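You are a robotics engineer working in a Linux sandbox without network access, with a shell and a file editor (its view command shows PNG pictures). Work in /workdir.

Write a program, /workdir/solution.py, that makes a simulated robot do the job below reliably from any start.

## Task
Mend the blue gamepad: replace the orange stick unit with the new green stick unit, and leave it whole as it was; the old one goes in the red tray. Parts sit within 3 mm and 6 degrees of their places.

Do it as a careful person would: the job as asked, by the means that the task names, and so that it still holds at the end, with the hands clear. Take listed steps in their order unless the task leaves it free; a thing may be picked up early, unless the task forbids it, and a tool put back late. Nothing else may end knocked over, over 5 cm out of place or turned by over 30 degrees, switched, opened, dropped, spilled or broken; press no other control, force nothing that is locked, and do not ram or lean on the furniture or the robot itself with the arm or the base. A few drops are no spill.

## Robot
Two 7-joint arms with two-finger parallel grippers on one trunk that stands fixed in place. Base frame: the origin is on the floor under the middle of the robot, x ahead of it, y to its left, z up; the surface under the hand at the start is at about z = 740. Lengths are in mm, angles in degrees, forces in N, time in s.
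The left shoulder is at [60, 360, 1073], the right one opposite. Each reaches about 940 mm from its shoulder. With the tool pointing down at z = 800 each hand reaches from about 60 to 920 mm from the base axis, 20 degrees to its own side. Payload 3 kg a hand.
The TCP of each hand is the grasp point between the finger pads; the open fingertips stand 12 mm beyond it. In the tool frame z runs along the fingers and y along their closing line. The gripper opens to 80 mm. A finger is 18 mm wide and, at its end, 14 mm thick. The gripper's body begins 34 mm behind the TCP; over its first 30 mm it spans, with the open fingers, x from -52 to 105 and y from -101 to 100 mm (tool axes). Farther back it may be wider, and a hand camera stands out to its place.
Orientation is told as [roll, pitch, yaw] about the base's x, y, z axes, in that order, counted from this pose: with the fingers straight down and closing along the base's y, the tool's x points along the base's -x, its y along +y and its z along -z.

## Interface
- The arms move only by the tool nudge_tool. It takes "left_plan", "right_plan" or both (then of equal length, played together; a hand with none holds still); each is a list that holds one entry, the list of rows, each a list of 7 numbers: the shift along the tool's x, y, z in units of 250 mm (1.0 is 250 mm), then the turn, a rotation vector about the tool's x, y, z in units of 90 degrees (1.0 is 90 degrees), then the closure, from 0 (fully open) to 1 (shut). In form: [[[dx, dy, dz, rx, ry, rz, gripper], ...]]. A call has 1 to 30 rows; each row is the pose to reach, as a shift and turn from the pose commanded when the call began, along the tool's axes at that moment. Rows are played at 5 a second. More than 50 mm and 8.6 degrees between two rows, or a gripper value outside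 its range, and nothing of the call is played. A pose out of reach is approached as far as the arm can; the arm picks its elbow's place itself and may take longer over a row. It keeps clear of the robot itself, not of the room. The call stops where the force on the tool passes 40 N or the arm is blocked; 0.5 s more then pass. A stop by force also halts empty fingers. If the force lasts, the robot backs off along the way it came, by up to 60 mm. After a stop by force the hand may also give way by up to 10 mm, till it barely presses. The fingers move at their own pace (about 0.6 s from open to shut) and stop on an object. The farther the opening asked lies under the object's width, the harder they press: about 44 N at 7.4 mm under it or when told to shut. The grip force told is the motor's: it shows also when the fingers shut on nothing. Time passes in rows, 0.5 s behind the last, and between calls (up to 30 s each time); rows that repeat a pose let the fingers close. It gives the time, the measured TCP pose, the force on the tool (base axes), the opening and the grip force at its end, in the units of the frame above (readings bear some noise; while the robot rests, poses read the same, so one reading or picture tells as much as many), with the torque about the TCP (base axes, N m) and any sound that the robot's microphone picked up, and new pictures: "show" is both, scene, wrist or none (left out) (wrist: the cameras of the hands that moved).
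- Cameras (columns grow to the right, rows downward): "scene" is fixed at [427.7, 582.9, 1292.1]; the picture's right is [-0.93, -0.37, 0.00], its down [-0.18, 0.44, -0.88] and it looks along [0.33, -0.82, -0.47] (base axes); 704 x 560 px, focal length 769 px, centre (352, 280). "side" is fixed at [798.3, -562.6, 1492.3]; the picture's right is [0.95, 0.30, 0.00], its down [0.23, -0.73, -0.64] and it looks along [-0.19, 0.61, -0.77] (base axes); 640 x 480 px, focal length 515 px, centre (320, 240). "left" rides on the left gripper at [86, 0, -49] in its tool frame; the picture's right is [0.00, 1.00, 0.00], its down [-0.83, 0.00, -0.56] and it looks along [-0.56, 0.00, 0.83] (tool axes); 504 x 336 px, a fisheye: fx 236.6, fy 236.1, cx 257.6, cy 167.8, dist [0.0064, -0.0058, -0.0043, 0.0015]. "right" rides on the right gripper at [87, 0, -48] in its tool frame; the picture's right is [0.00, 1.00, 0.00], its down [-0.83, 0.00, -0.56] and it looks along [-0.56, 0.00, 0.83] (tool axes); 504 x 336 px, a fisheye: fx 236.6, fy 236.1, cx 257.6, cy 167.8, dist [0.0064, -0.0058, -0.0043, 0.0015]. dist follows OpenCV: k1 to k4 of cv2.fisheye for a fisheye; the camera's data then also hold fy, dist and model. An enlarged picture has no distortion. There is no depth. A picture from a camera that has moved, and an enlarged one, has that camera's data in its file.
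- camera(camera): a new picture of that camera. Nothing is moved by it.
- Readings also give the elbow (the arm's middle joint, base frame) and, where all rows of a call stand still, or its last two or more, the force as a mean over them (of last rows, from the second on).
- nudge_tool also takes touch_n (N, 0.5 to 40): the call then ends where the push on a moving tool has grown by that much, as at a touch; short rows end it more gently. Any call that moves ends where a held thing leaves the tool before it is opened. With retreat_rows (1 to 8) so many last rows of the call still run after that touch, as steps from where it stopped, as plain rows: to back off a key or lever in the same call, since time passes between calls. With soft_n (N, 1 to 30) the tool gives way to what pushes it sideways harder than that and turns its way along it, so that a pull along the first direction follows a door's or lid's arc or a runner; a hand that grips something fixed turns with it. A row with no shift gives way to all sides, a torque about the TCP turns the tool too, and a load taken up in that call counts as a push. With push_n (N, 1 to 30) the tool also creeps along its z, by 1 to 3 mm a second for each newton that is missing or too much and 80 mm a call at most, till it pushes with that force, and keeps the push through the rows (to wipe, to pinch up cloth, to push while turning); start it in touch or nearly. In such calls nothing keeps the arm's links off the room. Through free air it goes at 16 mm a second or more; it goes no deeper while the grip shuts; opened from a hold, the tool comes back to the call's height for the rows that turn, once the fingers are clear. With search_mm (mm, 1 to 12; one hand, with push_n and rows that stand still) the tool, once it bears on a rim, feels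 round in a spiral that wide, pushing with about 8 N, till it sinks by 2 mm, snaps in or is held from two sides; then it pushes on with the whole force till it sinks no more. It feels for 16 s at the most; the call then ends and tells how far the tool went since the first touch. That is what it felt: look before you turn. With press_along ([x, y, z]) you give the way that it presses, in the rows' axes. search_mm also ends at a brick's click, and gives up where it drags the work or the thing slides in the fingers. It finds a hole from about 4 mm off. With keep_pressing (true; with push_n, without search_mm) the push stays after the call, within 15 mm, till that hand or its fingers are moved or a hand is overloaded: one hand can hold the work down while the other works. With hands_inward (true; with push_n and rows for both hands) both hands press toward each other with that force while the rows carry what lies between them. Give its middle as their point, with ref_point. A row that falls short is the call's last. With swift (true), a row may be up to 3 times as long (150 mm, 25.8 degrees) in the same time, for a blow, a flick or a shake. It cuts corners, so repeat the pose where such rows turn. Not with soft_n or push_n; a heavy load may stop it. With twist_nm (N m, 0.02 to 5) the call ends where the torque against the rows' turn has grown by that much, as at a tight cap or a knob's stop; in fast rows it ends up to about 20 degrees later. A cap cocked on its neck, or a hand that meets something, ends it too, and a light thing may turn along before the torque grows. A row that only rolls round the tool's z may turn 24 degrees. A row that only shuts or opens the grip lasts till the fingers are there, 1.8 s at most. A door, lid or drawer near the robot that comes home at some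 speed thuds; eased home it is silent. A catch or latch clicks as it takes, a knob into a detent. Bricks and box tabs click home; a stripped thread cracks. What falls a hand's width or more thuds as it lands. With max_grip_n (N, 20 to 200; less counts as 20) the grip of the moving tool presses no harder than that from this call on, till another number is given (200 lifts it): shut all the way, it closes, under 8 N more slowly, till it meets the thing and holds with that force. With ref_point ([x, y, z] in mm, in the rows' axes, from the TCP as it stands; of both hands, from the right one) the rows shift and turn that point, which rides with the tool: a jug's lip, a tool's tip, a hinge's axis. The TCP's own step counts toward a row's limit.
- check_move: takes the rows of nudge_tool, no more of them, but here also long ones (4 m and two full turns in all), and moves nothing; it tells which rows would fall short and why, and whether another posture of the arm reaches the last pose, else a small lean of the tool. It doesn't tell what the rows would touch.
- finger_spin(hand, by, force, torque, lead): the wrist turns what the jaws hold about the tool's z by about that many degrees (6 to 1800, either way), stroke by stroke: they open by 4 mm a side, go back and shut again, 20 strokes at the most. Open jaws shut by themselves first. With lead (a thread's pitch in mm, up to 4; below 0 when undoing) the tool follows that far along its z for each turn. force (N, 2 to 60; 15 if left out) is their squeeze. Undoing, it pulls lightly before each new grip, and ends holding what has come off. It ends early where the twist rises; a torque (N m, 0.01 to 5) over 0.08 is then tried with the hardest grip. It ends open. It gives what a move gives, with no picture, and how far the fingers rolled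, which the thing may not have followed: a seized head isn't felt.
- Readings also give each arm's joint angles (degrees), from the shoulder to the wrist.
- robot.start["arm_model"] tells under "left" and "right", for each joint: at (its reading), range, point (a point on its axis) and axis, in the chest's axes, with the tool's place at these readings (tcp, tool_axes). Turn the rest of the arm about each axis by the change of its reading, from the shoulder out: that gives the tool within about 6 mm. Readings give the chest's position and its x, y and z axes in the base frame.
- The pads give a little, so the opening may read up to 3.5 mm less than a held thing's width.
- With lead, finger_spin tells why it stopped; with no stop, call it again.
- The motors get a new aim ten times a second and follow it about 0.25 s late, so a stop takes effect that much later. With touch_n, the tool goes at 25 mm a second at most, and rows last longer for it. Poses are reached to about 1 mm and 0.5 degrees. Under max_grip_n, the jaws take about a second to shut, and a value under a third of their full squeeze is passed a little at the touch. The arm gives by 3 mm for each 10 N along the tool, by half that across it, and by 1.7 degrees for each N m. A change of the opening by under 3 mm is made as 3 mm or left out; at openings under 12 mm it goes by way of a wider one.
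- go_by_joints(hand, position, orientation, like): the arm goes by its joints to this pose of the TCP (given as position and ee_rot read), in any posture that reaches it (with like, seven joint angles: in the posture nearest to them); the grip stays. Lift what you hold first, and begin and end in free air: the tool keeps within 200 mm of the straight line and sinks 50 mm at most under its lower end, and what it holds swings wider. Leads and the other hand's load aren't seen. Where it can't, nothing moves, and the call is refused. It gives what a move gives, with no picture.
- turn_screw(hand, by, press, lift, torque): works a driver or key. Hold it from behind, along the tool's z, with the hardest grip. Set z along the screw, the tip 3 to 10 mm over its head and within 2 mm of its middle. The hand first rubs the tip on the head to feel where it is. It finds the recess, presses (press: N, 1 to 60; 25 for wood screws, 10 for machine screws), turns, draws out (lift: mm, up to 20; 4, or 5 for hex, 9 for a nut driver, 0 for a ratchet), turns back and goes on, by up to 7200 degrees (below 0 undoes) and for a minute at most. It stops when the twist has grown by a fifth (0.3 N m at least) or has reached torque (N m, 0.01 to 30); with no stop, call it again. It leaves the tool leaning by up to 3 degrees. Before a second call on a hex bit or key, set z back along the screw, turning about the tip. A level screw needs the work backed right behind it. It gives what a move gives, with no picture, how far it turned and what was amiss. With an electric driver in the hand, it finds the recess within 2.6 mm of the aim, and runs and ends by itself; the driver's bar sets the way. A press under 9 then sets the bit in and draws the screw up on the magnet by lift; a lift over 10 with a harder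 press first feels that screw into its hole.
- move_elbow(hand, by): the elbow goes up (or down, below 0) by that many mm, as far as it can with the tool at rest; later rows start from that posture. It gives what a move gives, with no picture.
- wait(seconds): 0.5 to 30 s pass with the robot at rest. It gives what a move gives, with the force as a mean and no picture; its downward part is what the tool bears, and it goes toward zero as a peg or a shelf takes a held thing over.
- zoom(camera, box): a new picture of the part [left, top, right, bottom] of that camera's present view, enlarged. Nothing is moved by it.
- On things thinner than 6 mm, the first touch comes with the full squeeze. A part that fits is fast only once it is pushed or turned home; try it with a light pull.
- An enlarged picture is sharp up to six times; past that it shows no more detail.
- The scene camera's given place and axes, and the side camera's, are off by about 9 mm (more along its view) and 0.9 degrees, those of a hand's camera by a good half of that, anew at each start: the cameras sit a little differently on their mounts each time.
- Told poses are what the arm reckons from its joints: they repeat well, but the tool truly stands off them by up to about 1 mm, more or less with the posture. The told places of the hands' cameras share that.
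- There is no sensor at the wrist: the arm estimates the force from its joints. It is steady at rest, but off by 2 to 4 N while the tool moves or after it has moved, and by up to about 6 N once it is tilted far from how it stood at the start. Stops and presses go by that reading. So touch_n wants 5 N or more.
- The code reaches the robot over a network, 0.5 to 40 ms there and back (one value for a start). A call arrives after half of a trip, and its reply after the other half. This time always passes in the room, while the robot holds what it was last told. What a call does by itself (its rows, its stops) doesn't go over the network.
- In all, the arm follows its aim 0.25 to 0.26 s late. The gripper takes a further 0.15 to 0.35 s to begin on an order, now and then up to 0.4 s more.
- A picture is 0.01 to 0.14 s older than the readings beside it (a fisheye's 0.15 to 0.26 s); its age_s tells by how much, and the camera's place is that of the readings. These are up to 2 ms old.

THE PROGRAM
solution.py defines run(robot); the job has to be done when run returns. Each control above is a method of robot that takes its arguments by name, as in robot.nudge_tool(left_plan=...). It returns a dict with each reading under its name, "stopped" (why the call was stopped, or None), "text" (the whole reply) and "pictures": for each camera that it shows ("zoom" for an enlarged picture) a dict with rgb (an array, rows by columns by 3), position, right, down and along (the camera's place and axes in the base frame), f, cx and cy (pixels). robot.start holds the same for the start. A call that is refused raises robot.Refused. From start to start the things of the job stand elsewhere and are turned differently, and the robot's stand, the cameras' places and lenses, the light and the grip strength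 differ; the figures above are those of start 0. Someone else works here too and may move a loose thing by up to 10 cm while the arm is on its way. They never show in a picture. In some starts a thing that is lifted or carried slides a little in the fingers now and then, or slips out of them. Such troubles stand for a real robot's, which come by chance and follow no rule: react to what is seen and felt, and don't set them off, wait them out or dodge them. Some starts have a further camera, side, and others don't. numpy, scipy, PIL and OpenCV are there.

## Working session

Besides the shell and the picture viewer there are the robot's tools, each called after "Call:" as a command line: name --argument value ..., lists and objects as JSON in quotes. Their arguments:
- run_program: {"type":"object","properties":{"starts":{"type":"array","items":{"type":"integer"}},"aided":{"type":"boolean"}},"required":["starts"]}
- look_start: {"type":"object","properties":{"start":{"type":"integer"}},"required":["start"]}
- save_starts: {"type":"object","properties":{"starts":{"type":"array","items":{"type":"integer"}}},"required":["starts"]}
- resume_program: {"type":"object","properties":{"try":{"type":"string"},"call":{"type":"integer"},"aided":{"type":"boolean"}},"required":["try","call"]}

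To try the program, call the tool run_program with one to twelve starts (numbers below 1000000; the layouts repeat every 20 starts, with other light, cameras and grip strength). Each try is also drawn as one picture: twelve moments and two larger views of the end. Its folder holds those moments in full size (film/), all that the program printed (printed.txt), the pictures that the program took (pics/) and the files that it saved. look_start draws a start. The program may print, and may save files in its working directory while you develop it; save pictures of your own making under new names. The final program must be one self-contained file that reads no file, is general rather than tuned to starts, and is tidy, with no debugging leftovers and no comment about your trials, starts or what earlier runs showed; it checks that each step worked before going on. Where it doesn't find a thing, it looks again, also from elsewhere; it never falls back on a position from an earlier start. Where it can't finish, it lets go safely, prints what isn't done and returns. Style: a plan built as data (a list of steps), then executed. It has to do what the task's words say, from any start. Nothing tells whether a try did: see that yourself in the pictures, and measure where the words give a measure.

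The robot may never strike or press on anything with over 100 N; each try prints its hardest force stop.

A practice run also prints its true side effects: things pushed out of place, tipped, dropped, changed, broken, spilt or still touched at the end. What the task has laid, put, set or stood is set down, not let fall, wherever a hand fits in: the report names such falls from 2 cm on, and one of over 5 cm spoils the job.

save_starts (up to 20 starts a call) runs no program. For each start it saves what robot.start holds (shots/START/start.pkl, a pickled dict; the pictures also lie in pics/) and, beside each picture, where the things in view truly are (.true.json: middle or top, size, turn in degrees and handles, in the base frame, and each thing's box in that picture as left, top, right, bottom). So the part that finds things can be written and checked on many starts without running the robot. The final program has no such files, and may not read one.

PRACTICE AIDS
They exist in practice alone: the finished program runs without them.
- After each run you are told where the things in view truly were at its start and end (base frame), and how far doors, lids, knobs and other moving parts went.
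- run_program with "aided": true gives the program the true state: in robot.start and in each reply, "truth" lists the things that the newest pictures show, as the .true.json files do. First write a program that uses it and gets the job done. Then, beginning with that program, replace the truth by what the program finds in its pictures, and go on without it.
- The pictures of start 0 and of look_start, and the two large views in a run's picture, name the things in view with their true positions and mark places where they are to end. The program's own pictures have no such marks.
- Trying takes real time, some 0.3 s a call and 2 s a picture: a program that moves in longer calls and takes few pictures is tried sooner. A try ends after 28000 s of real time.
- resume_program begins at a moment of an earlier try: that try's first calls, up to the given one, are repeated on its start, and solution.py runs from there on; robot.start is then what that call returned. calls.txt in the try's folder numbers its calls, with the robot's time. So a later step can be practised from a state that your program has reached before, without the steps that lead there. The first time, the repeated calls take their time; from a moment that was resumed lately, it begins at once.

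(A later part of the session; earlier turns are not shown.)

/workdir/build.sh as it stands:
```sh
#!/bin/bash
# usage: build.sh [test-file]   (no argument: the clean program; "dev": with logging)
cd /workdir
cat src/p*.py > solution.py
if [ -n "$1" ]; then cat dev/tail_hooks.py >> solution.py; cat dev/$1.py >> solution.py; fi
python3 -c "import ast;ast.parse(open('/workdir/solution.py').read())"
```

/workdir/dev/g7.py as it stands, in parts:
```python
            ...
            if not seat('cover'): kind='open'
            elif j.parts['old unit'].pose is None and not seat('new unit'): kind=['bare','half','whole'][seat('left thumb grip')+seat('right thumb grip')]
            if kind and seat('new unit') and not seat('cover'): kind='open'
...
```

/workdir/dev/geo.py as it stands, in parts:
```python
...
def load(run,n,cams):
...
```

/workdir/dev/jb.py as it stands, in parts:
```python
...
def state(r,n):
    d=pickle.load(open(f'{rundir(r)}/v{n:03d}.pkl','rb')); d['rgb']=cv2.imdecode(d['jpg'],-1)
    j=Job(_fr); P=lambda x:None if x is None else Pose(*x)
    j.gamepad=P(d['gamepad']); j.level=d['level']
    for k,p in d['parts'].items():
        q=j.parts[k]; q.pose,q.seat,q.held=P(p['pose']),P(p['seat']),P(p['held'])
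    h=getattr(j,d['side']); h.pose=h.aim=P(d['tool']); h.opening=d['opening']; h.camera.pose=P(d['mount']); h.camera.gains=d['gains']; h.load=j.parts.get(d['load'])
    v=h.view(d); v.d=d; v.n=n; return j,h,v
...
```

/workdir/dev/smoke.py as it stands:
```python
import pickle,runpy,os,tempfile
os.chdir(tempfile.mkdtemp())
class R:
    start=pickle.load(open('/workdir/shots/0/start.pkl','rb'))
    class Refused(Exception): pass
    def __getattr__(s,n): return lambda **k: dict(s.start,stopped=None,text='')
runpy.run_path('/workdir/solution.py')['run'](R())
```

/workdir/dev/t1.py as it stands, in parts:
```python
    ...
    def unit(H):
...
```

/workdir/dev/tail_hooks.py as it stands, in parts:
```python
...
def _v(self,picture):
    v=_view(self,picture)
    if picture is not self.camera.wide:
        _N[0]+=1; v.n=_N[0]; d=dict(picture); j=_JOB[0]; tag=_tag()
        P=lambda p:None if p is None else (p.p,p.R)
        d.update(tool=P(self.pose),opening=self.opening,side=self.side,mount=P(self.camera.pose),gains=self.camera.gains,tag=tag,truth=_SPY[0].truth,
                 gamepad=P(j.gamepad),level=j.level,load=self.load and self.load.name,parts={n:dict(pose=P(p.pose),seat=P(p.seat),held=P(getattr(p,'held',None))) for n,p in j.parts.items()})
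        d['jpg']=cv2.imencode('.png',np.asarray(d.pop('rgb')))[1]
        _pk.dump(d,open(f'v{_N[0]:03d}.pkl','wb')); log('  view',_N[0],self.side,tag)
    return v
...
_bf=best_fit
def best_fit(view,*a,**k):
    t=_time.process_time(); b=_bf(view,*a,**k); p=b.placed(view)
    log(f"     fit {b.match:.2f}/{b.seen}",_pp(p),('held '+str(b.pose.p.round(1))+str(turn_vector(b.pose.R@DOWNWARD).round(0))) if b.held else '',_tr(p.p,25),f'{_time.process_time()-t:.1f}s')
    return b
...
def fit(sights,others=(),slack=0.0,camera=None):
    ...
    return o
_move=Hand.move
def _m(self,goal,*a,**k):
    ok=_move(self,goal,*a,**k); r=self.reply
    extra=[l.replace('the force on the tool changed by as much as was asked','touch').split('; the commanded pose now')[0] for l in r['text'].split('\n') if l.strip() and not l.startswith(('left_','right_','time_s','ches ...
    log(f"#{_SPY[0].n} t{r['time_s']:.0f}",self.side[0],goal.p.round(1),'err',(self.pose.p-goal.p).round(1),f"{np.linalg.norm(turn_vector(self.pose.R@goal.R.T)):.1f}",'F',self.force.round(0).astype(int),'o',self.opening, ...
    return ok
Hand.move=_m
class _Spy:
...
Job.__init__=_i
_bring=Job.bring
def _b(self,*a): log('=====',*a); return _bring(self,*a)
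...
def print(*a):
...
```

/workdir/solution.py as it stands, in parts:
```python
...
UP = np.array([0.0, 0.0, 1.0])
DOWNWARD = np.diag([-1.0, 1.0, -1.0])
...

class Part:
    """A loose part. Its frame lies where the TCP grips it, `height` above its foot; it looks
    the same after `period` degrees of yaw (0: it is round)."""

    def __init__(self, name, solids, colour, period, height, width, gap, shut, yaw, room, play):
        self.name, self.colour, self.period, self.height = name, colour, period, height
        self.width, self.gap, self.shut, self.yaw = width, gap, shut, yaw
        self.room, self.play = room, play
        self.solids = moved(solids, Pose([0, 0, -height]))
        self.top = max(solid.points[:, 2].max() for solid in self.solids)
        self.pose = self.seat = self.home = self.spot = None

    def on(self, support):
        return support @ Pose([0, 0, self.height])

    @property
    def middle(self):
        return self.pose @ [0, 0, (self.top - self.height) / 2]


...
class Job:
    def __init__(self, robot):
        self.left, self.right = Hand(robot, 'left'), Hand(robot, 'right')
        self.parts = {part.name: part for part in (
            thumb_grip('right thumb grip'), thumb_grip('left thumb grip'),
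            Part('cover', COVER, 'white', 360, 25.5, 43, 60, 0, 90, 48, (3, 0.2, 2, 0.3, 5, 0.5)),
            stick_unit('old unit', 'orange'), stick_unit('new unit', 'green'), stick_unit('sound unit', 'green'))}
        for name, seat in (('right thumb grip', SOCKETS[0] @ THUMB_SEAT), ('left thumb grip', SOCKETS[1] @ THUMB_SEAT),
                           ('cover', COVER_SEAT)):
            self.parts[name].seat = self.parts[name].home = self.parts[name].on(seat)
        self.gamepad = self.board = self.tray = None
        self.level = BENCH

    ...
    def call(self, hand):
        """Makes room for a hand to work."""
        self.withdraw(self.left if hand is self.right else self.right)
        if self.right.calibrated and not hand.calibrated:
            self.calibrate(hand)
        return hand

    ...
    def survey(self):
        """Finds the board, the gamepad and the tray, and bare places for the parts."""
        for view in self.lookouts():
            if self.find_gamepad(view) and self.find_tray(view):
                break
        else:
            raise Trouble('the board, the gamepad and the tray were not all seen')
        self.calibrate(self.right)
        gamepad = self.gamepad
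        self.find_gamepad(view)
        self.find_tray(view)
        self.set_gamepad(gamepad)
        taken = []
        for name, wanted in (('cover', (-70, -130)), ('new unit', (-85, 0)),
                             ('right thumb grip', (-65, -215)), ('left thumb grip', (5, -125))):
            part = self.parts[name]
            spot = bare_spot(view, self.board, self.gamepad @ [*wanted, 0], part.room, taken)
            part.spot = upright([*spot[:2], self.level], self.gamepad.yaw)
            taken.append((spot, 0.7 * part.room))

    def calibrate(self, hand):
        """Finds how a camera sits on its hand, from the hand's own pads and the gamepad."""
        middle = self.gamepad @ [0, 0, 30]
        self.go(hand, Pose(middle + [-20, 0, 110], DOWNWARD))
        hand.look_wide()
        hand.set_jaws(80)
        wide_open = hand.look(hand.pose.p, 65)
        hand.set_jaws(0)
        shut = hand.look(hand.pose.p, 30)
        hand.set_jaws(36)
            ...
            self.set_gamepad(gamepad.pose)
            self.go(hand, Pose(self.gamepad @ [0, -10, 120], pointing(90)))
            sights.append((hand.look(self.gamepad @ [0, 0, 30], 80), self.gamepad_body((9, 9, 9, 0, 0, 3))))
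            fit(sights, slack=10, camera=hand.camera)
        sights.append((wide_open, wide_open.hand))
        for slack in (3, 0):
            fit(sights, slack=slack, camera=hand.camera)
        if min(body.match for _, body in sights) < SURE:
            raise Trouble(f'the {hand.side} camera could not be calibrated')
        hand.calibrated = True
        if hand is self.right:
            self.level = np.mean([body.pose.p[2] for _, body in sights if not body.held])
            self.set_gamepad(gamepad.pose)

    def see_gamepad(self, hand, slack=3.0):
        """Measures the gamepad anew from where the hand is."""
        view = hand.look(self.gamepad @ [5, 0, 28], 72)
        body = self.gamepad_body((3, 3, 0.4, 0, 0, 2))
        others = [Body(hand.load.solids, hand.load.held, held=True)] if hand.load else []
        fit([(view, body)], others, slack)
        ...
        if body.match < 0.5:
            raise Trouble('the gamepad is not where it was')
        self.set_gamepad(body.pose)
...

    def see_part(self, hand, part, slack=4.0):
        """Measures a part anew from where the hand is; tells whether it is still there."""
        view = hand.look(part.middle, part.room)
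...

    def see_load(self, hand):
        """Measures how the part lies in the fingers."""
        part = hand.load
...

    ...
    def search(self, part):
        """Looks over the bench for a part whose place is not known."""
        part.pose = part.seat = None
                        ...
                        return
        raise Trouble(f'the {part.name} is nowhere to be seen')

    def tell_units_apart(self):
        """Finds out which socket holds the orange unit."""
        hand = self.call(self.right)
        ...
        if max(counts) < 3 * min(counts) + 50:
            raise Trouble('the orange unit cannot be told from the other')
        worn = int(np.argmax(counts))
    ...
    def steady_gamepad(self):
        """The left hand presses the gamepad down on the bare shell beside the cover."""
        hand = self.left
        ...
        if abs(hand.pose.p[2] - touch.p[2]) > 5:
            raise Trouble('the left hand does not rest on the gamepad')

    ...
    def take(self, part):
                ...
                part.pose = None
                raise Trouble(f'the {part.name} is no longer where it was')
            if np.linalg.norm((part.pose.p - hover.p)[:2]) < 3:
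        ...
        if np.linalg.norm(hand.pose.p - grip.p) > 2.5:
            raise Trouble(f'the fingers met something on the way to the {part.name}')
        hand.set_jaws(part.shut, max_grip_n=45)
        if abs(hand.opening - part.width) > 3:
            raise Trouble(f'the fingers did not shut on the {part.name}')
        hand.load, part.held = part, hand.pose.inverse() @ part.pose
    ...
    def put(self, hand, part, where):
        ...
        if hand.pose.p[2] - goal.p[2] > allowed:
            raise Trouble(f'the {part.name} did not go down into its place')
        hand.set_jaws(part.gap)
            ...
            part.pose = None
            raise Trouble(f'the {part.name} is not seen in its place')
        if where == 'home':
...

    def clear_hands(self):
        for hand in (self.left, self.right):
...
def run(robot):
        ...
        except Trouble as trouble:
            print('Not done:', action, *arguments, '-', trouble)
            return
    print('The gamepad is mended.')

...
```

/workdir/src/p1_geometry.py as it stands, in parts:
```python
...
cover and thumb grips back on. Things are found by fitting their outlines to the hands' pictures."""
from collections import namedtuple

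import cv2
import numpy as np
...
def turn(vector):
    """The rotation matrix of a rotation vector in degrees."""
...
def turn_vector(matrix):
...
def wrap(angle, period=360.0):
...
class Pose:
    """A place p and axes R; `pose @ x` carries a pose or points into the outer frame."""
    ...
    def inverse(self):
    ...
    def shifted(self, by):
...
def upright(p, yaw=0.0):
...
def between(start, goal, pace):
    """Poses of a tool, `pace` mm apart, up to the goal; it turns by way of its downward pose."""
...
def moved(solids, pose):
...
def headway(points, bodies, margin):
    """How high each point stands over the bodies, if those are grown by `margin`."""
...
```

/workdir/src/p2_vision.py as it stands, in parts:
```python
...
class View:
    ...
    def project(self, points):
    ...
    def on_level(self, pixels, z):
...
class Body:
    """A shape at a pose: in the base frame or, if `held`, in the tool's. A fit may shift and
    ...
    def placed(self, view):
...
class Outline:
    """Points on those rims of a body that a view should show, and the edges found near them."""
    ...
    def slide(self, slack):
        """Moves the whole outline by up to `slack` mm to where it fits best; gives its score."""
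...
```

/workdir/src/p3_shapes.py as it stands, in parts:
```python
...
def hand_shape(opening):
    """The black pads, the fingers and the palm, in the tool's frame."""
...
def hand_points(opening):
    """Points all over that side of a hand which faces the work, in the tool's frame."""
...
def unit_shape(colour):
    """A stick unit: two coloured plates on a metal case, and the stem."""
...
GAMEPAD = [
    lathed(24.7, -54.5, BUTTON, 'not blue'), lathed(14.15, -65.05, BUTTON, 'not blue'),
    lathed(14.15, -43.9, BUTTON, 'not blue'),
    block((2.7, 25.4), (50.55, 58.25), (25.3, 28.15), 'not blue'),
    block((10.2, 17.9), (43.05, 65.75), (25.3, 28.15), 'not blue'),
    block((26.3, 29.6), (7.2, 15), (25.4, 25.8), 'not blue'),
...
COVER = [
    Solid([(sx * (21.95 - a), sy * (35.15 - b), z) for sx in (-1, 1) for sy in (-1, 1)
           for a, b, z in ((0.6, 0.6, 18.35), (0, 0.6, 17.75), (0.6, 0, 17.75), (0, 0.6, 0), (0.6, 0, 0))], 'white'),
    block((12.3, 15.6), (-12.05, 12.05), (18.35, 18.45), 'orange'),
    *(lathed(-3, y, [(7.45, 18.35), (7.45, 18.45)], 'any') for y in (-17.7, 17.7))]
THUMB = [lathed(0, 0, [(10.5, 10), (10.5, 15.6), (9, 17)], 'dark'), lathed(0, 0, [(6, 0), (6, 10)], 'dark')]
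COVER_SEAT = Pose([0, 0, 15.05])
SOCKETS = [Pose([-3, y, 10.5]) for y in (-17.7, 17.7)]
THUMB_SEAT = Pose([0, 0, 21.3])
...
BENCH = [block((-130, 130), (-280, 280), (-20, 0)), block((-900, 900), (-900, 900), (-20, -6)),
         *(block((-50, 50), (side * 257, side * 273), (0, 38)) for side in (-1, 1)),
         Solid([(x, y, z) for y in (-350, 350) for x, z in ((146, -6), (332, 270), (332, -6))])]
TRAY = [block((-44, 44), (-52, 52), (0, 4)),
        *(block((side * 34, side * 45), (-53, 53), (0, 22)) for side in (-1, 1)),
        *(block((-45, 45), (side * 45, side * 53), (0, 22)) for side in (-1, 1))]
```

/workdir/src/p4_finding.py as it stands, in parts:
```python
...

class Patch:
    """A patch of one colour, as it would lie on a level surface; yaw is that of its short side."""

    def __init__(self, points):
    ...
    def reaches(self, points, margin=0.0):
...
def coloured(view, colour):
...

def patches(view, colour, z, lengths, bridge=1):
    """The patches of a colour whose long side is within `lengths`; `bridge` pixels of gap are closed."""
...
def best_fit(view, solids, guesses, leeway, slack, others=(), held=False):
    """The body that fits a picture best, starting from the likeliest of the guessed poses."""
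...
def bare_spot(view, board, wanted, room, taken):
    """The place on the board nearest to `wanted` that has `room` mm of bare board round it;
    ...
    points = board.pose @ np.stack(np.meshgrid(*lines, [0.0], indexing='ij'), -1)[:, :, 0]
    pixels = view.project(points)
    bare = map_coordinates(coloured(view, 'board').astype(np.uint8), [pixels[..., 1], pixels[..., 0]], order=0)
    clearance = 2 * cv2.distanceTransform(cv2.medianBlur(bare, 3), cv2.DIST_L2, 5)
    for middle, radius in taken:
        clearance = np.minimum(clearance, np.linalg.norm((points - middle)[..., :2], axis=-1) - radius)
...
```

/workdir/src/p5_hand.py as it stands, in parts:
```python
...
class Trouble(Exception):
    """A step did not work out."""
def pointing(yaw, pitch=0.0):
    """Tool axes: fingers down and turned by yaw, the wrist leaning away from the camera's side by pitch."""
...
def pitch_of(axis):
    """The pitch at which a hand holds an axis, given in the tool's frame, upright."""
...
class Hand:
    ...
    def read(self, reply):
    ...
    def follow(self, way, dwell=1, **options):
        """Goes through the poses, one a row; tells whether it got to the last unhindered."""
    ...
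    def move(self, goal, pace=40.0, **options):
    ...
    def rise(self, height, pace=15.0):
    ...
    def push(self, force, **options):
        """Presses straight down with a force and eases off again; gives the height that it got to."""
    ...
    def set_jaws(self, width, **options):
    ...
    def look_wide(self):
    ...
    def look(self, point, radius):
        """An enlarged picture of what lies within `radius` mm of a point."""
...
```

```bash
cd /workdir && cat > src/p5_parts.py <<'E'
# ---------------------------------------------------------------- the parts

# A way to grip: the closing line in the part's frame (None: any line square to its axis),
# the part's width along it, and the openings to ask for round the part and on it.
Hold = namedtuple('Hold', 'line width gap shut')


class Part:
    """A loose part. Its frame lies where the TCP usually grips it. Each kind of part gives:

    height   of that point above its foot
    core     where along its axis to grip it when it lies askew
    holds    the ways to grip it, the usual one first, and `yaw`, the hand's against it in that one
    period   the degrees of yaw after which it looks the same (0: it is round)
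    rests    the tilts at which it can lie on a level surface
    room     the radius of bare board that it needs
    play     how far it may shift and turn in the fingers
    lift     how high above its seat it is lined up, and `proud`, how high it may stand when let go
    press    the force that seats it after that
    """

    def __init__(self, name, shape, colours, berth=None):
        self.name, self.colours, self.berth = name, colours, berth
        self.solids = moved(shape, Pose([0, 0, -self.height]))
        self.points = np.concatenate([solid.points for solid in self.solids])
        low, high = self.points.min(axis=0), self.points.max(axis=0)
        self.box = np.stack(np.meshgrid(*np.linspace(low, high, 5).T), -1).reshape(-1, 3)
        self.centre, self.top = (low + high) / 2, high[2]
        self.pose = self.last = None        # in the base frame: where it is; where it was last known
        self.seat = self.home = None        # on the gamepad: where it is mounted; where it belongs
        self.held = self.hold = None        # in the tool's frame, while it is gripped

    def on(self, support):
        return support @ Pose([0, 0, self.height])

    def lose(self, point):
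        self.pose, self.seat, self.last = None, None, point

    def lies_at(self, pose, shift, angle):
        """Whether it is within so many mm and degrees of a pose."""
        off = pose.inverse() @ self.pose
        spin = wrap(off.yaw, self.period) if self.period else 0
        return np.linalg.norm(off @ self.centre - self.centre) < shift and max(off.tilt, abs(spin)) < angle

    def attitudes(self, tilts):
        """Rotations that lay it at each of the tilts, in all directions."""
        for tilt in tilts:
            flat = tilt % 180 == 0
            for heading in [0] if flat else range(0, 360, 20 if tilt in self.rests else 30):
                for spin in range(0, self.period or 1, 15 if flat else 90 if tilt in self.rests else 45):
                    yield turn(heading * UP) @ turn([0, tilt, 0]) @ turn(spin * UP)


class StickUnit(Part):
    height, core, holds, yaw = 29.5, 1.0, [Hold(None, 5, 18, 0)], 0
    period, rests, room, play = 180, (0, 90), 26, (2, 0.2, 2, 0, 4, 6)
    lift, proud, press = 16, 1.8, 0


class ThumbGrip(Part):
    height, core, holds, yaw = 16.5, -3.5, [Hold(None, 19, 36, 18.2)], 90
    period, rests, room, play = 0, (0, 66, 90, 180), 30, (1, 0.2, 0.3, 0, 3, 0)
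    lift, proud, press = 16, 6, 8


class Cover(Part):
    height, core, holds, yaw = 24.0, -15.0, [Hold((1, 0, 0), 43, 58, 0), Hold((0, 1, 0), 69.5, 80, 0)], 90
    period, rests, room, play = 360, (0, 90, 180), 48, (3, 0.2, 2, 0.3, 5, 0.5)
    lift, proud, press = 36, 3, 26


E
cat > src/p6_job.py <<'E'
# ---------------------------------------------------------------- the job

SURE = 0.6          # the share of an outline that has to lie on edges for a thing to count as seen
PITCHES = (-32, -20, -10, 0, 10, 20, 35, 52)    # as far as a hand can lean with its tips on the board
LOOKOUTS = ((-40, 0, 180), (-80, 0, 250), (40, -50, 190), (-10, 150, 210), (-10, -170, 210), (-170, 0, 190))
SPARE_BERTHS = ((-60, 150), (-65, -190))        # from the gamepad, like the parts' own


class Job:
    def __init__(self, robot):
        self.left, self.right = self.hands = Hand(robot, 'left'), Hand(robot, 'right')
        self.parts = {part.name: part for part in (
            ThumbGrip('right thumb grip', THUMB, ['black'], (-65, -215)),
            ThumbGrip('left thumb grip', THUMB, ['black'], (5, -125)),
            Cover('cover', COVER, ['white', 'orange'], (-70, -130)),
            StickUnit('old unit', unit_shape('orange'), ['orange'], (-85, 0)),
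            StickUnit('new unit', unit_shape('green'), ['green'], (-85, 0)),
            StickUnit('sound unit', unit_shape('green'), ['green']))}
        for name, seat in (('right thumb grip', SOCKETS[0] @ THUMB_SEAT), ('left thumb grip', SOCKETS[1] @ THUMB_SEAT),
                           ('cover', COVER_SEAT)):
            self.parts[name].seat = self.parts[name].home = self.parts[name].on(seat)
        self.gamepad = self.board = self.tray = self.overview = None
        self.level = 745.0      # of the board; a guess until it has been measured
        self.steadying = False

    # ------------------------------------------------------------ what is known

    def set_gamepad(self, pose):
        self.gamepad = pose
        for part in self.parts.values():
            if part.seat:
                part.pose = pose @ part.seat

    def gamepad_body(self, leeway=(0,) * 6, without=None):
        mounted = [moved(part.solids, part.seat) for part in self.parts.values() if part.seat and part is not without]
        return Body(sum(mounted, GAMEPAD), self.gamepad, leeway)

    def loose_parts(self, without=None):
        return [part for part in self.parts.values() if part.pose and not part.seat and part is not without]

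    def surroundings(self, without=None):
        """All that is known to stand on the bench."""
        if not (self.gamepad and self.tray):
            return []
        fixtures = [Body(solids, upright([*patch.pose.p[:2], self.level], patch.pose.yaw))
                    for solids, patch in ((BENCH, self.board), (TRAY, self.tray))]
        loose = [Body(part.solids, part.pose) for part in self.loose_parts(without)]
        return fixtures + loose + [self.gamepad_body(without=without)]

    def in_sight(self, without):
        """Those surroundings that may hide a part."""
        return self.surroundings(without)[1:]

    def bare_place(self, part, berth):
        taken = [(other.pose @ other.centre, 0.7 * other.room) for other in self.loose_parts(part)]
        spot = bare_spot(self.overview, self.board, self.gamepad @ [*berth, 0], part.room, taken)
        return upright([*spot[:2], self.level], self.gamepad.yaw)

    # ------------------------------------------------------------ moving about

    def go(self, hand, goal, exactly=True):
        """Takes a hand to a pose: an empty one high over everything, a loaded one slowly and low."""
        way = between(hand.aim, goal, 22 if hand.load else 40)
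        if np.linalg.norm((goal.p - hand.aim.p)[:2]) > 6 or np.abs(turn_vector(goal.R @ hand.aim.R.T)).max() > 12:
            points, bodies = hand_points(hand.opening), self.surroundings()
            if hand.load:
                points = np.r_[points, hand.load.held @ hand.load.box]
            floor = self.level + (12 if hand.load else 52)
            crossing = [hand.aim] + way
            lacking = [max(0, floor - (pose @ points)[:, 2].min(), -headway(pose @ points, bodies, 8).min())
                       for pose in crossing]
            heights = np.array([pose.p[2] for pose in crossing])
            heights = np.maximum(heights + maximum_filter1d(lacking, 3), heights)
            heights = np.minimum(np.maximum.accumulate(heights), np.maximum.accumulate(heights[::-1])[::-1])
            stops = [hand.aim] + [Pose([*pose.p[:2], z], pose.R) for pose, z in zip(crossing, heights)] + [goal]
            way = [pose for start, end in zip(stops, stops[1:]) if start.p[2] != end.p[2] or any(start.p != end.p)
                   or (start.R != end.R).any() for pose in between(start, end, 24 if hand.load else 44)]
        if not hand.follow(way) and (exactly or hand.reply['stopped']):
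            raise Trouble(f'the {hand.side} hand did not get where it was sent')

    def withdraw(self, hand):
        if np.linalg.norm(hand.aim.p - hand.rest.p) > 5:
            self.go(hand, hand.rest)

    def call(self, hand):
        """Makes room for a hand to work."""
        if not self.steadying:
            self.withdraw(self.left if hand is self.right else self.right)
        if self.right.calibrated and not hand.calibrated:
            self.calibrate(hand)
        return hand

    def hand_for(self, point):
        return self.right if np.linalg.norm((point - self.right.shoulder)[:2]) < 790 else self.left

    # ------------------------------------------------------------ looking

    def lookouts(self, about):
        """Wide pictures of the bench round a point, from one place after another."""
        for shift in LOOKOUTS:
            hand = self.call(self.hand_for(about + shift) if self.right.calibrated else self.right)
            self.go(hand, Pose(about + shift, DOWNWARD), exactly=False)
            yield hand, hand.look_wide()

    def find_things(self, view):
        """Finds the board, the tray and, roughly, the gamepad; tells whether all are there."""
        boards = patches(view, 'board', self.level, (400, 800), 3)
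        if not boards:
            return False
        board = min(boards, key=lambda patch: abs(patch.size[0] - 260))
        blue = [patch.points for patch in patches(view, 'blue', self.level + 15, (30, 220), 5)
                if board.reaches(patch.pose.p, -15)]
        trays = [patch for patch in patches(view, 'red', self.level + 20, (85, 135), 3)
                 if board.reaches(patch.pose.p, 40)]
        if not (blue and trays):
            return False
        shell = Patch(np.concatenate(blue))
        if not 130 < shell.size[1] < 200:
            return False
        self.board, self.tray = board, trays[0]
        self.set_gamepad(upright([*(shell.pose @ [10, 0, 0])[:2], self.level], shell.pose.yaw))
        return True

    def survey(self):
        """Finds the board, the tray and the gamepad."""
        about = self.gamepad.p + 70 * UP if self.gamepad else np.array([640, -40, 820])
        view = next((view for _, view in self.lookouts(about) if self.find_things(view)), None)
        if not view:
            raise Trouble('the board, the gamepad and the tray were not all seen')
        if not self.right.calibrated:
            self.calibrate(self.right)
            self.find_things(view)
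        self.go(self.call(self.right), Pose(self.gamepad @ [-10, 0, 105], pointing(self.gamepad.yaw)), exactly=False)
        self.see_gamepad(self.right, 14)
        self.overview = view

    def calibrate(self, hand):
        """Finds how a camera sits on its hand, from the hand's own pads and the gamepad."""
        middle, mount = self.gamepad @ [0, 0, 30], hand.camera.pose
        self.go(hand, Pose(middle + [-20, 0, 110], DOWNWARD), exactly=False)
        hand.look_wide()
        hand.set_jaws(80)
        wide_open = hand.look(hand.pose.p, 65)
        hand.set_jaws(0)
        shut = hand.look(hand.pose.p, 30)
        hand.set_jaws(36)
        wide_open.hand, shut.hand = hand_shape(80), hand_shape(0)
        gamepad = self.gamepad_body((15, 15, 9, 0, 0, 3))
        sights = [(hand.look(middle, 90), gamepad), (shut, shut.hand)]

        def likeness(depth):
            hand.camera.pose = mount @ Pose([0, 0, depth])
            return Outline(*sights[0]).slide(24) + Outline(wide_open, wide_open.hand).slide(12)

        hand.camera.pose = mount @ Pose([0, 0, max(range(-28, 29, 4), key=likeness)])
        fit(sights[:1], slack=24)
        fit(sights, slack=8, camera=hand.camera)
        if hand is self.right:
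            self.set_gamepad(gamepad.pose)
            self.go(hand, Pose(self.gamepad @ [0, -10, 120], pointing(90)), exactly=False)
            sights.append((hand.look(self.gamepad @ [0, 0, 30], 80), self.gamepad_body((9, 9, 9, 0, 0, 3))))
            fit(sights, slack=10, camera=hand.camera)
        sights.append((wide_open, wide_open.hand))
        for slack in (3, 0):
            fit(sights, slack=slack, camera=hand.camera)
        if min(body.match for _, body in sights) < SURE:
            hand.camera.pose, self.overview = mount, None
            raise Trouble(f'the {hand.side} camera could not be calibrated')
        hand.calibrated = True
        if hand is self.right:
            self.level = np.mean([body.pose.p[2] for _, body in sights if not body.held])

    def see_gamepad(self, hand, slack=3.0):
        """Measures the gamepad anew from where the hand is."""
        view = hand.look(self.gamepad @ [5, 0, 28], 72)
        body = self.gamepad_body((slack, slack, 0.4, 0, 0, 2))
        others = [Body(hand.load.solids, hand.load.held, held=True)] if hand.load else []
        fit([(view, body)], others, slack)
        fit([(view, body)], others)
        if body.match < 0.5:
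            self.overview = None
            raise Trouble('the gamepad is not where it was')
        self.set_gamepad(body.pose)
        return view

    def see_part(self, hand, part, slack=5.0):
        """Measures a part anew from where the hand is; tells whether it is still there."""
        view = hand.look(part.pose @ part.centre, part.room)
        spin = 5 * bool(part.period)
        if part.seat or part.pose.tilt < 0.1:
            leeway = (4, 4, 1 if part.period else 0.1, 0, 0, spin)
        else:
            leeway, slack = (5, 5, 3, 5, 5, 5), max(slack, 9)
        body = best_fit(view, part.solids, [part.pose], leeway, slack, self.in_sight(part))
        if body.match >= SURE:
            part.pose = body.pose
        return body.match >= SURE

    def see_load(self, hand):
        """Measures how the part lies in the fingers."""
        part = hand.load
        view = hand.look(hand.pose @ part.held @ part.centre, part.room)
        if not hand.grips:
            raise Trouble(f'the {part.name} has slipped out of the fingers')
        body = best_fit(view, part.solids, [part.held], part.play, 5.0, held=True)
        if body.match >= SURE:
            part.held = body.pose

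    def see_tray(self, hand, point):
        """Tells whether the tray's red floor lies all round a point."""
        view = hand.look_wide()
        ring = [[*point[:2], self.level + 4] + turn(angle * UP) @ [22, 0, 0] for angle in range(0, 360, 15)]
        return colour_at(view, 'red', ring).mean() > 0.65

    def identify(self, view, part, point, tilts):
        """The best fit of a part, lying at one of the tilts, on the sight line through a point."""
        eye, guesses = view.eye.p, []
        line = eye + np.outer(np.linspace(0.6, 1.1, 100), point - eye)
        heights = headway(line, self.surroundings(part), 0)
        below = (line[:, 2] - heights)[np.argmax(heights < 18)]
        for floor in [below] + [self.level] * int(below > self.level + 3):
            for axes in part.attitudes(tilts):
                z = floor - ((part.points - part.centre) @ axes[2]).min()
                guesses.append(Pose(eye + (point - eye) * (z - eye[2]) / (point[2] - eye[2]) - axes @ part.centre, axes))
        return best_fit(view, part.solids, guesses, (9, 9, 3, 9, 9, 9), 18, self.in_sight(part))

    def recognise(self, hand, view, part, about):
        """Looks closer at whatever has a part's colour in a wide picture; gives the part's pose or None."""
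        points = [patch.pose.p for colour in part.colours
                  for patch in patches(view, colour, self.level + 10, SIZES[colour], 5)
                  if self.board.reaches(patch.pose.p, 120) and (self.board.pose.inverse() @ patch.pose.p)[0] < 160]
        points = spaced(sorted(points, key=lambda point: np.linalg.norm(point - about)), 14)
        known = [other.pose @ other.centre for other in self.parts.values() if other.pose]
        views, found = {}, []
        for tilts, enough, tries in ((part.rests, 0.82, 8), ((20, 42, 66, 114, 138, 160), 0.7, 3)):
            order = np.argsort([-body.match for body in found]) if found else range(len(points))
            for index in order[:tries]:
                if index not in views:
                    views[index] = hand.look(points[index], part.room + 18)
                body = self.identify(views[index], part, points[index], tilts)
                if any(np.linalg.norm(body.pose @ part.centre - other) < 9 for other in known):
                    body.match = 0.0
                found.append(body)
                if body.match > 0.82:
                    return body.pose
        best = max(found, key=lambda body: body.match, default=None)
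        return best.pose if best and best.match > 0.68 else None

    def search(self, part):
        """Looks over the bench for a part whose place is not known."""
        about = self.gamepad @ [20, 50, 60] if part.last is None else np.r_[part.last[:2], self.level]
        for hand, view in self.lookouts(about):
            part.pose = self.recognise(hand, view, part, about)
            if part.pose:
                if part.home and part.lies_at(self.gamepad @ part.home, 3, 6):
                    part.seat = part.home
                    self.set_gamepad(self.gamepad)
                return
        raise Trouble(f'the {part.name} is nowhere to be seen')

    def tell_units_apart(self):
        """Finds out which socket holds the orange unit."""
        hand = self.call(self.right)
        old, new, sound = (self.parts[name] for name in ('old unit', 'new unit', 'sound unit'))
        self.go(hand, Pose(self.gamepad @ [0, 0, 85], pointing(self.gamepad.yaw)), exactly=False)
        view = self.see_gamepad(hand)
        rows, columns = np.nonzero(coloured(view, 'orange'))
        spots = self.gamepad.inverse() @ view.on_level(np.c_[columns, rows], self.level + 20)
        counts = [(np.abs(spots - socket.p)[:, :2] < 14).all(axis=1).sum() for socket in SOCKETS]
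        if max(counts) < 3 * min(counts) + 50:
            raise Trouble('the orange unit cannot be told from the other')
        worn = int(np.argmax(counts))
        old.seat = old.home = new.home = old.on(SOCKETS[worn])
        sound.seat = sound.on(SOCKETS[1 - worn])
        self.set_gamepad(self.gamepad)

    # ------------------------------------------------------------ choosing how to grip and to set down

    def cleared(self, pose, opening, bodies, most):
        """The pose, raised by up to `most` mm so that the hand touches nothing; None if that is too little."""
        lacking = -headway(pose @ hand_points(opening), bodies, 0.8).min()
        return pose.shifted(max(lacking, 0) * UP) if lacking <= most else None

    def plan_grip(self, part):
        """The hand, the hold and the tool's pose for taking a part. One that lies askew is taken
        so that the wrist can swing it as near to upright as possible."""
        askew = part.pose.tilt > 6
        anchor = part.pose @ [0, 0, part.core * askew]
        anchor[2] = max(anchor[2], (part.pose @ part.points)[:, 2].max() - 20)
        usual = (part.pose if part.period and part.pose.tilt < 40 else self.gamepad).yaw + part.yaw
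        options = []
        for yaw in wrap(usual + np.arange(0, 360, 5)):
            for pitch in PITCHES if abs(yaw) < 100 else ():
                local = pointing(yaw, pitch).T @ part.pose.R
                lean = pitch_of(local[:, 2])
                for rank, hold in enumerate(part.holds):
                    skew = np.degrees(np.arccos(min(1, abs(local[1] @ hold.line))) if hold.line
                                      else np.arcsin(min(1, abs(local[1, 2]))))
                    cost = (3 * max(lean - PITCHES[-1], PITCHES[0] - lean, 0) + min(abs(lean), 60) + 0.3 * abs(pitch)
                            + 3 * skew + 40 * rank + 0.3 * abs(wrap(yaw - usual, part.period or 360)))
                    if skew < 25:
                        options += [(cost + 45 * (hand is self.left), hand, hold, yaw, pitch) for hand in self.hands]
        if self.steadying:
            options = [(0, self.right, part.holds[0], usual, -15)]
        bodies = self.surroundings(part)
        for _, hand, hold, yaw, pitch in sorted(options, key=lambda option: option[0])[:400]:
            grip = Pose(anchor, pointing(yaw, pitch))
            if np.linalg.norm(grip @ [0, 0, -210] - hand.shoulder) < 805:
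                grip = self.cleared(grip, hold.gap, bodies, 12 if askew else 3)
                if grip and hand.reaches(grip):
                    return hand, hold, grip
        raise Trouble(f'the {part.name} lies where no hand can take it')

    def placements(self, hand, where):
        """Poses in which a hand can set its part down, the best first."""
        part = hand.load
        lean = pitch_of(part.held.R[:, 2])
        if where == 'board':
            places = [part.on(self.bare_place(part, berth)) for berth in (part.berth, *SPARE_BERTHS)]
            pitches = {np.clip(lean, low, high) for low, high in zip(PITCHES[:3], PITCHES[::-1])}
        else:
            places = [self.gamepad @ part.home if where == 'home' else
                      part.on(upright([*self.tray.pose.p[:2], self.level + 4], self.gamepad.yaw))]
            pitches = [lean] if abs(lean) < 26 else []
        twist = (Pose(R=pointing(0, lean)) @ part.held).yaw if part.period else -part.yaw
        step = part.period if part.period and where == 'home' else 15
        options = [(40 * rank + 4 * abs(lean - pitch) + 0.5 * abs(wrap(spin, 180)) + 0.1 * abs(yaw - part.yaw),
                    place, pointing(yaw, pitch))
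                   for rank, place in enumerate(places) for pitch in pitches for spin in range(0, 360, step)
                   for yaw in [wrap(place.yaw - twist + spin)] if abs(yaw) < 105]
        bodies = self.surroundings()
        for _, place, axes in sorted(options, key=lambda option: option[0]):
            carried = Pose(R=axes) @ part.held
            shift = place @ part.centre - carried @ part.centre
            shift[2] = place.p[2] - part.height - (carried @ part.points)[:, 2].min()
            goal = Pose(shift, axes)
            cleared = self.cleared(goal, part.hold.gap, bodies, 5 if where == 'board' else 2.5)
            if cleared and hand.reaches(cleared):
                yield cleared if where == 'board' else goal

    def placement(self, hand, where):
        goal = next(self.placements(hand, where), None)
        if not goal:
            raise Trouble(f'the {hand.load.name} cannot be set down as it is held')
        return goal

    # ------------------------------------------------------------ handling

    def steady_gamepad(self):
        """The left hand presses the gamepad down on the bare shell beside the cover."""
        hand = self.left
        self.withdraw(self.right)
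        hand.set_jaws(0)
        axes = pointing(self.gamepad.yaw + 90, 60)
        touch = Pose(self.gamepad @ [-18, 49, 26] - 12 * axes[:, 2] + 9 * axes[:, 0], axes)
        self.go(hand, touch.shifted([0, 60, 120]))
        self.steadying = True
        hand.move(touch.shifted(8 * UP))
        hand.move(touch.shifted(-3 * UP), pace=3, touch_n=5)
        hand.move(hand.aim, dwell=8, push_n=24, keep_pressing=True, press_along=list(axes.T @ -UP))
        if abs(hand.pose.p[2] - touch.p[2]) > 5:
            self.overview = None
            raise Trouble('the left hand does not rest on the gamepad')

    def free_gamepad(self):
        if self.steadying:
            self.steadying = False
            self.left.rise(28, pace=8)
            self.left.move(self.left.aim.shifted([0, 60, 100]))
            self.withdraw(self.left)

    def line_up(self, part):
        """Brings a hand over a part and measures it from there; gives the grip to take it with."""
        hand, hold, grip = self.plan_grip(part)
        for _ in range(3):
            top = (part.pose @ part.points)[:, 2].max()
            pitch = pitch_of(grip.R[2])
            hover = Pose([*grip.p[:2], top + 24], grip.R @ turn([0, np.clip(pitch, -15, 15) - pitch, 0]))
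            self.go(self.call(hand), hover, exactly=False)
            hand.set_jaws(hold.gap)
            if part.seat:
                self.see_gamepad(hand)
            elif not self.see_part(hand, part):
                part.lose(part.pose.p)
                raise Trouble(f'the {part.name} is no longer where it was')
            looker, (hand, hold, grip) = hand, self.plan_grip(part)
            if hand is looker and np.linalg.norm((grip.p - hover.p)[:2]) < 4:
                break
        return self.call(hand), hold, grip

    def take(self, part):
        if part.seat and isinstance(part, Cover):
            self.steady_gamepad()
        hand, hold, grip = self.line_up(part)
        hand.set_jaws(hold.gap)
        self.go(hand, Pose([*grip.p[:2], (part.pose @ part.points)[:, 2].max() + 19], grip.R))
        hand.move(grip, pace=6, touch_n=8)
        if np.linalg.norm(hand.pose.p - grip.p) > 2.5:
            part.lose(part.pose.p)
            raise Trouble(f'the fingers met something on the way to the {part.name}')
        hand.set_jaws(hold.shut, max_grip_n=45)
        if not hand.grips or abs(hand.opening - hold.width) > 3:
            hand.set_jaws(hold.gap)
            part.lose(part.pose.p)
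            raise Trouble(f'the fingers did not shut on the {part.name}')
        hand.load, part.hold, part.held = part, hold, squared(hand.pose.inverse() @ part.pose, hold.line)
        mounted = part.seat
        part.lose(part.pose.p)
        if not (hand.rise(12, pace=3) and (not mounted or hand.rise(24, pace=12))):
            raise Trouble(f'the {part.name} did not come up with the hand')
        self.free_gamepad()
        self.see_load(hand)
        return hand

    def put(self, hand, where):
        part = hand.load
        lift = {'home': part.lift, 'tray': 24, 'board': 12}[where]
        hover = self.placement(hand, where).shifted(lift * UP)
        if where == 'home':
            self.go(hand, hover.shifted(-1.75 * part.lift * hover.R[:, 0] + 30 * UP), exactly=False)
            self.see_gamepad(hand)
            hover = self.placement(hand, where).shifted(lift * UP)
        self.go(hand, hover)
        if where == 'tray' and not self.see_tray(hand, hand.pose @ part.held @ part.centre):
            self.overview = None
            raise Trouble('the tray is not where it was')
        self.see_load(hand)
        goal = self.placement(hand, where)
        self.go(hand, goal.shifted((lift - 3) * UP))
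        hand.move(goal.shifted(-1.5 * UP), pace=4, touch_n=7)
        allowed = goal.p[2] + (part.proud if where == 'home' else 4)
        for feeling in ({}, {'search_mm': 2}) if where == 'home' else ():
            if hand.grips and hand.pose.p[2] > allowed:
                hand.push(12, **feeling)
        if not hand.grips or hand.pose.p[2] > allowed:
            raise Trouble(f'the {part.name} did not go down into its place')
        self.release(hand, goal @ part.held)
        if where == 'home':
            self.seat(hand, part)

    def release(self, hand, place):
        """Lets go of the part at a place and sees that it stays there."""
        part = hand.load
        hand.set_jaws(part.hold.gap)
        hand.rise((place @ part.points)[:, 2].max() + 24 - hand.aim.p[2])
        hand.load, part.pose = None, upright(place.p, place.yaw)
        if place.tilt < 20 and self.see_part(hand, part):
            return
        part.lose(place.p)
        hand.set_jaws(part.hold.shut)
        if hand.grips:
            hand.load = part
            raise Trouble(f'the {part.name} clings to a finger')

    def seat(self, hand, part):
        """Presses on top of a part on the gamepad with the shut fingers, and checks how it sits."""
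        if part.pose and part.press and part.lies_at(self.gamepad @ part.home, 4, 8):
            top = Pose(part.pose @ [0, 0, part.top + 12], pointing(self.gamepad.yaw + 90))
            hand.set_jaws(0)
            self.go(hand, top.shifted(12 * UP))
            hand.move(top.shifted(-3 * UP), pace=3, touch_n=6)
            if isinstance(part, Cover):
                for force in (part.press, 30, 30):
                    if not hand.snapped:
                        hand.push(force, soft_n=1.5)
            else:
                hand.push(part.press)
            hand.move(top.shifted(16 * UP), pace=15)
            hand.set_jaws(60)
            if not self.see_part(hand, part):
                part.lose(part.pose.p)
        if not (part.pose and part.lies_at(self.gamepad @ part.home, 2.2, 5)):
            part.lose(hand.pose.p)
            raise Trouble(f'the {part.name} is not seen in its place')
        part.seat = part.home
        if isinstance(part, Cover) and not hand.snapped:
            raise Trouble('the cover has not snapped in')

    def bring(self, name, where):
        """Takes a part to its place: on the 'board', in the 'tray' or 'home' on the gamepad.
        A part that is not held fit for that place is first stood on the board."""
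        part = self.parts[name]
        for _ in range(5):
            hand = next((hand for hand in self.hands if hand.load is part), None)
            if not hand:
                if not part.pose:
                    self.search(part)
                if where == 'tray' and self.tray.reaches(part.pose @ part.centre, -12):
                    return
                hand = self.take(part)
                hand.snapped = False
            stop = where if next(self.placements(hand, where), None) else 'board'
            self.put(hand, stop)
            if stop == where and part.pose:
                return
        raise Trouble(f'the {name} did not stay upright')

    def clear_hands(self):
        for hand in self.hands:
            self.withdraw(hand)

    # ------------------------------------------------------------ when a step has failed

    def recover(self):
        """Notes what has slipped away, and lifts the hands off the work."""
        self.free_gamepad()
        for hand in self.hands:
            hand.read(hand.robot.wait(seconds=0.5))
            if hand.load and not hand.grips:
                hand.load.lose(hand.pose.p)
                hand.load = None
            if hand.pose.p[2] < self.level + 90:
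                hand.rise(hand.load.lift if hand.load else 40, pace=8)

    def give_up(self):
        """Sets down whatever is held and takes the hands away."""
        for hand in self.hands:
            if hand.load:
                try:
                    self.put(hand, 'board')
                except (Trouble, hand.robot.Refused):
                    hand.move(Pose([*hand.aim.p[:2], self.level], hand.aim.R), pace=5, touch_n=6)
                    hand.set_jaws(min(hand.opening + 16, 80))
                    hand.load = None
                    hand.rise(50)
            try:
                self.withdraw(hand)
            except (Trouble, hand.robot.Refused):
                hand.rise(100)


PLAN = [
    ('bring', 'new unit', 'board'),
    ('bring', 'right thumb grip', 'board'),
    ('bring', 'left thumb grip', 'board'),
    ('bring', 'cover', 'board'),
    ('tell_units_apart',),
    ('bring', 'old unit', 'tray'),
    ('bring', 'new unit', 'home'),
    ('bring', 'cover', 'home'),
    ('bring', 'left thumb grip', 'home'),
    ('bring', 'right thumb grip', 'home'),
    ('clear_hands',),
]
ATTEMPTS = 6


def run(robot):
    job = Job(robot)
    for number, (action, *arguments) in enumerate(PLAN):
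        for _ in range(ATTEMPTS):
            try:
                if not job.overview:
                    job.survey()
                getattr(job, action)(*arguments)
                break
            except (Trouble, robot.Refused) as trouble:
                print(f'{trouble}; trying again')
                job.recover()
        else:
            job.give_up()
            print('Not done:', '; '.join(' '.join(step) for step in PLAN[number:]))
            return
    print('The gamepad is mended.')
E
python3 - <<'E'
s=open('/workdir/src/p4_finding.py').read()
s=s.replace('''

class Patch:''','''SIZES = {'green': (3, 45), 'orange': (3, 45), 'white': (30, 110), 'black': (13, 60)}     # of a part's patch


class Patch:''')
s=s.replace('''def patches(view''','''def colour_at(view, colour, points):
    pixels = view.project(points)
    return map_coordinates(coloured(view, colour).astype(np.uint8), [pixels[..., 1], pixels[..., 0]], order=0)


def spaced(points, distance):
    """The points, but for those within `distance` of an earlier one."""
    kept = []
    for point in points:
        if all(np.linalg.norm(point - other) > distance for other in kept):
            kept.append(point)
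    return kept


def patches(view''')
s=s.replace('''    pixels = view.project(points)
    bare = map_coordinates(coloured(view, 'board').astype(np.uint8), [pixels[..., 1], pixels[..., 0]], order=0)
    clearance = 2 * cv2.distanceTransform(cv2.medianBlur(bare, 3), cv2.DIST_L2, 5)
''','''    clearance = 2 * cv2.distanceTransform(cv2.medianBlur(colour_at(view, 'board', points), 3), cv2.DIST_L2, 5)
''')
s=s.rstrip()+'\n\n\n'
open('/workdir/src/p4_finding.py','w').write(s)
s=open('/workdir/src/p5_parts.py').read()
s=s.replace('''class Part:''','''def squared(pose, line):
    """A part's pose in the tool's frame once the pads have centred it and squared it to them."""
    across = pose.R @ line if line else np.array([0, 1, 0]) - pose.R[1, 2] * pose.R[:, 2]
    swing = Rotation.align_vectors([[0, 1, 0]], [across * np.sign(across[1])])[0].as_matrix()
    return Pose(swing @ pose.p * [1, 0, 1], swing @ pose.R)


class Part:''')
open('/workdir/src/p5_parts.py','w').write(s)
E
```

```text
(no output)
```

```bash
cd /workdir && python3 - <<'E'
s=open('src/p6_job.py').read()
def rep(a,b):
    global s
    assert s.count(a)==1,(s.count(a),a); s=s.replace(a,b)
rep('''            heights = np.array([pose.p[2] for pose in crossing])
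            heights = np.maximum(heights + maximum_filter1d(lacking, 3), heights)
''','''            heights = [pose.p[2] for pose in crossing] + maximum_filter1d(np.array(lacking, float), 3)
''')
rep('''            way = [pose for start, end in zip(stops, stops[1:]) if start.p[2] != end.p[2] or any(start.p != end.p)
                   or (start.R != end.R).any() for pose in between(start, end, 24 if hand.load else 44)]
''','''            way = [pose for leg in zip(stops, stops[1:]) for pose in between(*leg, pace + 4)]
''')
rep('''        way = between(hand.aim, goal, 22 if hand.load else 40)
''','''        pace = 22 if hand.load else 40
        way = between(hand.aim, goal, pace)
''')
rep("[:2]) < 790 else self.left","[:2]) < 820 else self.left")
rep("key=lambda option: option[0])[:400]:","key=lambda option: option[0]):")
rep('''                    self.set_gamepad(self.gamepad)
                return
''','''                    self.set_gamepad(self.gamepad)
                standing = part.on(upright([*part.pose.p[:2], self.level], part.pose.yaw))
                if part.lies_at(standing, 2, 5):
                    part.pose = standing
                return
''')
rep('''part.lies_at(self.gamepad @ part.home, 4, 8):
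            top = Pose(part.pose @ [0, 0, part.top + 12], pointing(self.gamepad.yaw + 90))
''','''part.lies_at(home, 7, 10):
            top = Pose(home @ [0, 0, part.top + 12], hand.aim.R @ turn([0, -pitch_of(hand.aim.R[2]), 0]))
''')
rep('''and checks how it sits."""
''','''and checks how it sits."""
        home = self.gamepad @ part.home
''')
rep('''            hand.set_jaws(60)
            if not self.see_part(hand, part):
                part.lose(part.pose.p)
        if not (part.pose and part.lies_at(self.gamepad @ part.home, 2.2, 5)):
            part.lose(hand.pose.p)
''','''            hand.set_jaws(60)
            part.pose = home
            if not self.see_part(hand, part):
                part.pose = None
        if not (part.pose and part.lies_at(home, 2.2, 5)):
            part.lose(home.p)
''')
rep("if min(body.match for _, body in sights) < SURE:","if min(body.match for _, body in sights) < 0.55:")
rep('''        for _ in range(ATTEMPTS):
            try:
                if not job.overview:''','''        for attempt in range(ATTEMPTS):
            try:
                if attempt:
                    job.recover()
                if not job.overview:''')
rep('''                print(f'{trouble}; trying again')
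                job.recover()
''','''                print(f'{action}: {trouble}')
''')
rep('''        """Sets down whatever is held and takes the hands away."""
        for hand in self.hands:
            if hand.load:
                try:
                    self.put(hand, 'board')
                except (Trouble, hand.robot.Refused):
                    hand.move(Pose([*hand.aim.p[:2], self.level], hand.aim.R), pace=5, touch_n=6)
                    hand.set_jaws(min(hand.opening + 16, 80))
                    hand.load = None
                    hand.rise(50)
            try:
                self.withdraw(hand)
            except (Trouble, hand.robot.Refused):
                hand.rise(100)
''','''        """Sets down whatever is held and takes the hands away."""
        quietly = suppress(Trouble, self.right.robot.Refused)
        with quietly:
            self.recover()
        for hand in self.hands:
            if hand.load:
                with quietly:
                    self.put(hand, 'board')
            if hand.load and hand.grips:
                hand.move(Pose([*hand.aim.p[:2], self.level], hand.aim.R), pace=5, touch_n=6)
                hand.set_jaws(hand.load.hold.gap)
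                hand.rise(50)
            hand.load = None
            with quietly:
                self.withdraw(hand)
''')
open('src/p6_job.py','w').write(s)
s=open('src/p1_geometry.py').read()
rep("from collections import namedtuple\n","from collections import namedtuple\nfrom contextlib import suppress\n")
open('src/p1_geometry.py','w').write(s)

s=open('dev/tail_hooks.py').read()
rep('''_move=Hand.move
def _m(self,goal,*a,**k):
    ok=_move(self,goal,*a,**k); r=self.reply''','''_move=Hand.follow
def _m(self,way,*a,**k):
    ok=_move(self,way,*a,**k); r=self.reply; goal=way[-1]''')
rep("Hand.move=_m","Hand.follow=_m")
rep("self.side[0],goal.p.round(1),'err'","self.side[0],len(way),goal.p.round(1),f'y{Pose(R=goal.R@DOWNWARD).yaw:.0f}p{pitch_of(goal.R[2]):.0f}','err'")
rep("gamepad=P(j.gamepad),level","gamepad=P(j.gamepad),board=j.board and j.board.points,tray=j.tray and j.tray.points,level")
rep("held=P(getattr(p,'held',None)))","held=P(p.held),home=P(p.home),last=p.last)")
rep("""    t=_time.process_time(); b=_bf(view,*a,**k); p=b.placed(view)""","""    t=_time.process_time(); b=_bf(view,*a,**k); p=b.placed(view)""")
rep("""_bring=Job.bring""","""_ident=Job.identify
def _id(self,view,part,point,tilts):
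    _pk.dump(dict(n=view.n,part=part.name,point=point,tilts=tilts),open(f'i{view.n:03d}.pkl','wb')); return _ident(self,view,part,point,tilts)
Job.identify=_id
_bring=Job.bring""")
open('dev/tail_hooks.py','w').write(s)
s=open('dev/jb.py').read()
rep("q.pose,q.seat,q.held=P(p['pose']),P(p['seat']),P(p['held'])","q.pose,q.seat,q.held,q.home,q.last=P(p['pose']),P(p['seat']),P(p['held']),P(p.get('home')),p.get('last')")
rep("j.level=d['level']","j.level=d['level']\n    if d.get('board') is not None: j.board,j.tray=Patch(d['board']),Patch(d['tray'])")
open('dev/jb.py','w').write(s)
E
ls src; ./build.sh none && python3 dev/smoke.py
```

```text
p1_geometry.py
p2_vision.py
p3_shapes.py
p4_finding.py
p5_hand.py
p5_parts.py
p6_job.py
Not done: bring new unit board; bring right thumb grip board; bring left thumb grip board; bring cover board; tell_units_apart; bring old unit tray; bring new unit home; bring cover home; bring left thumb grip home; bring right thumb grip home; clear_hands
```

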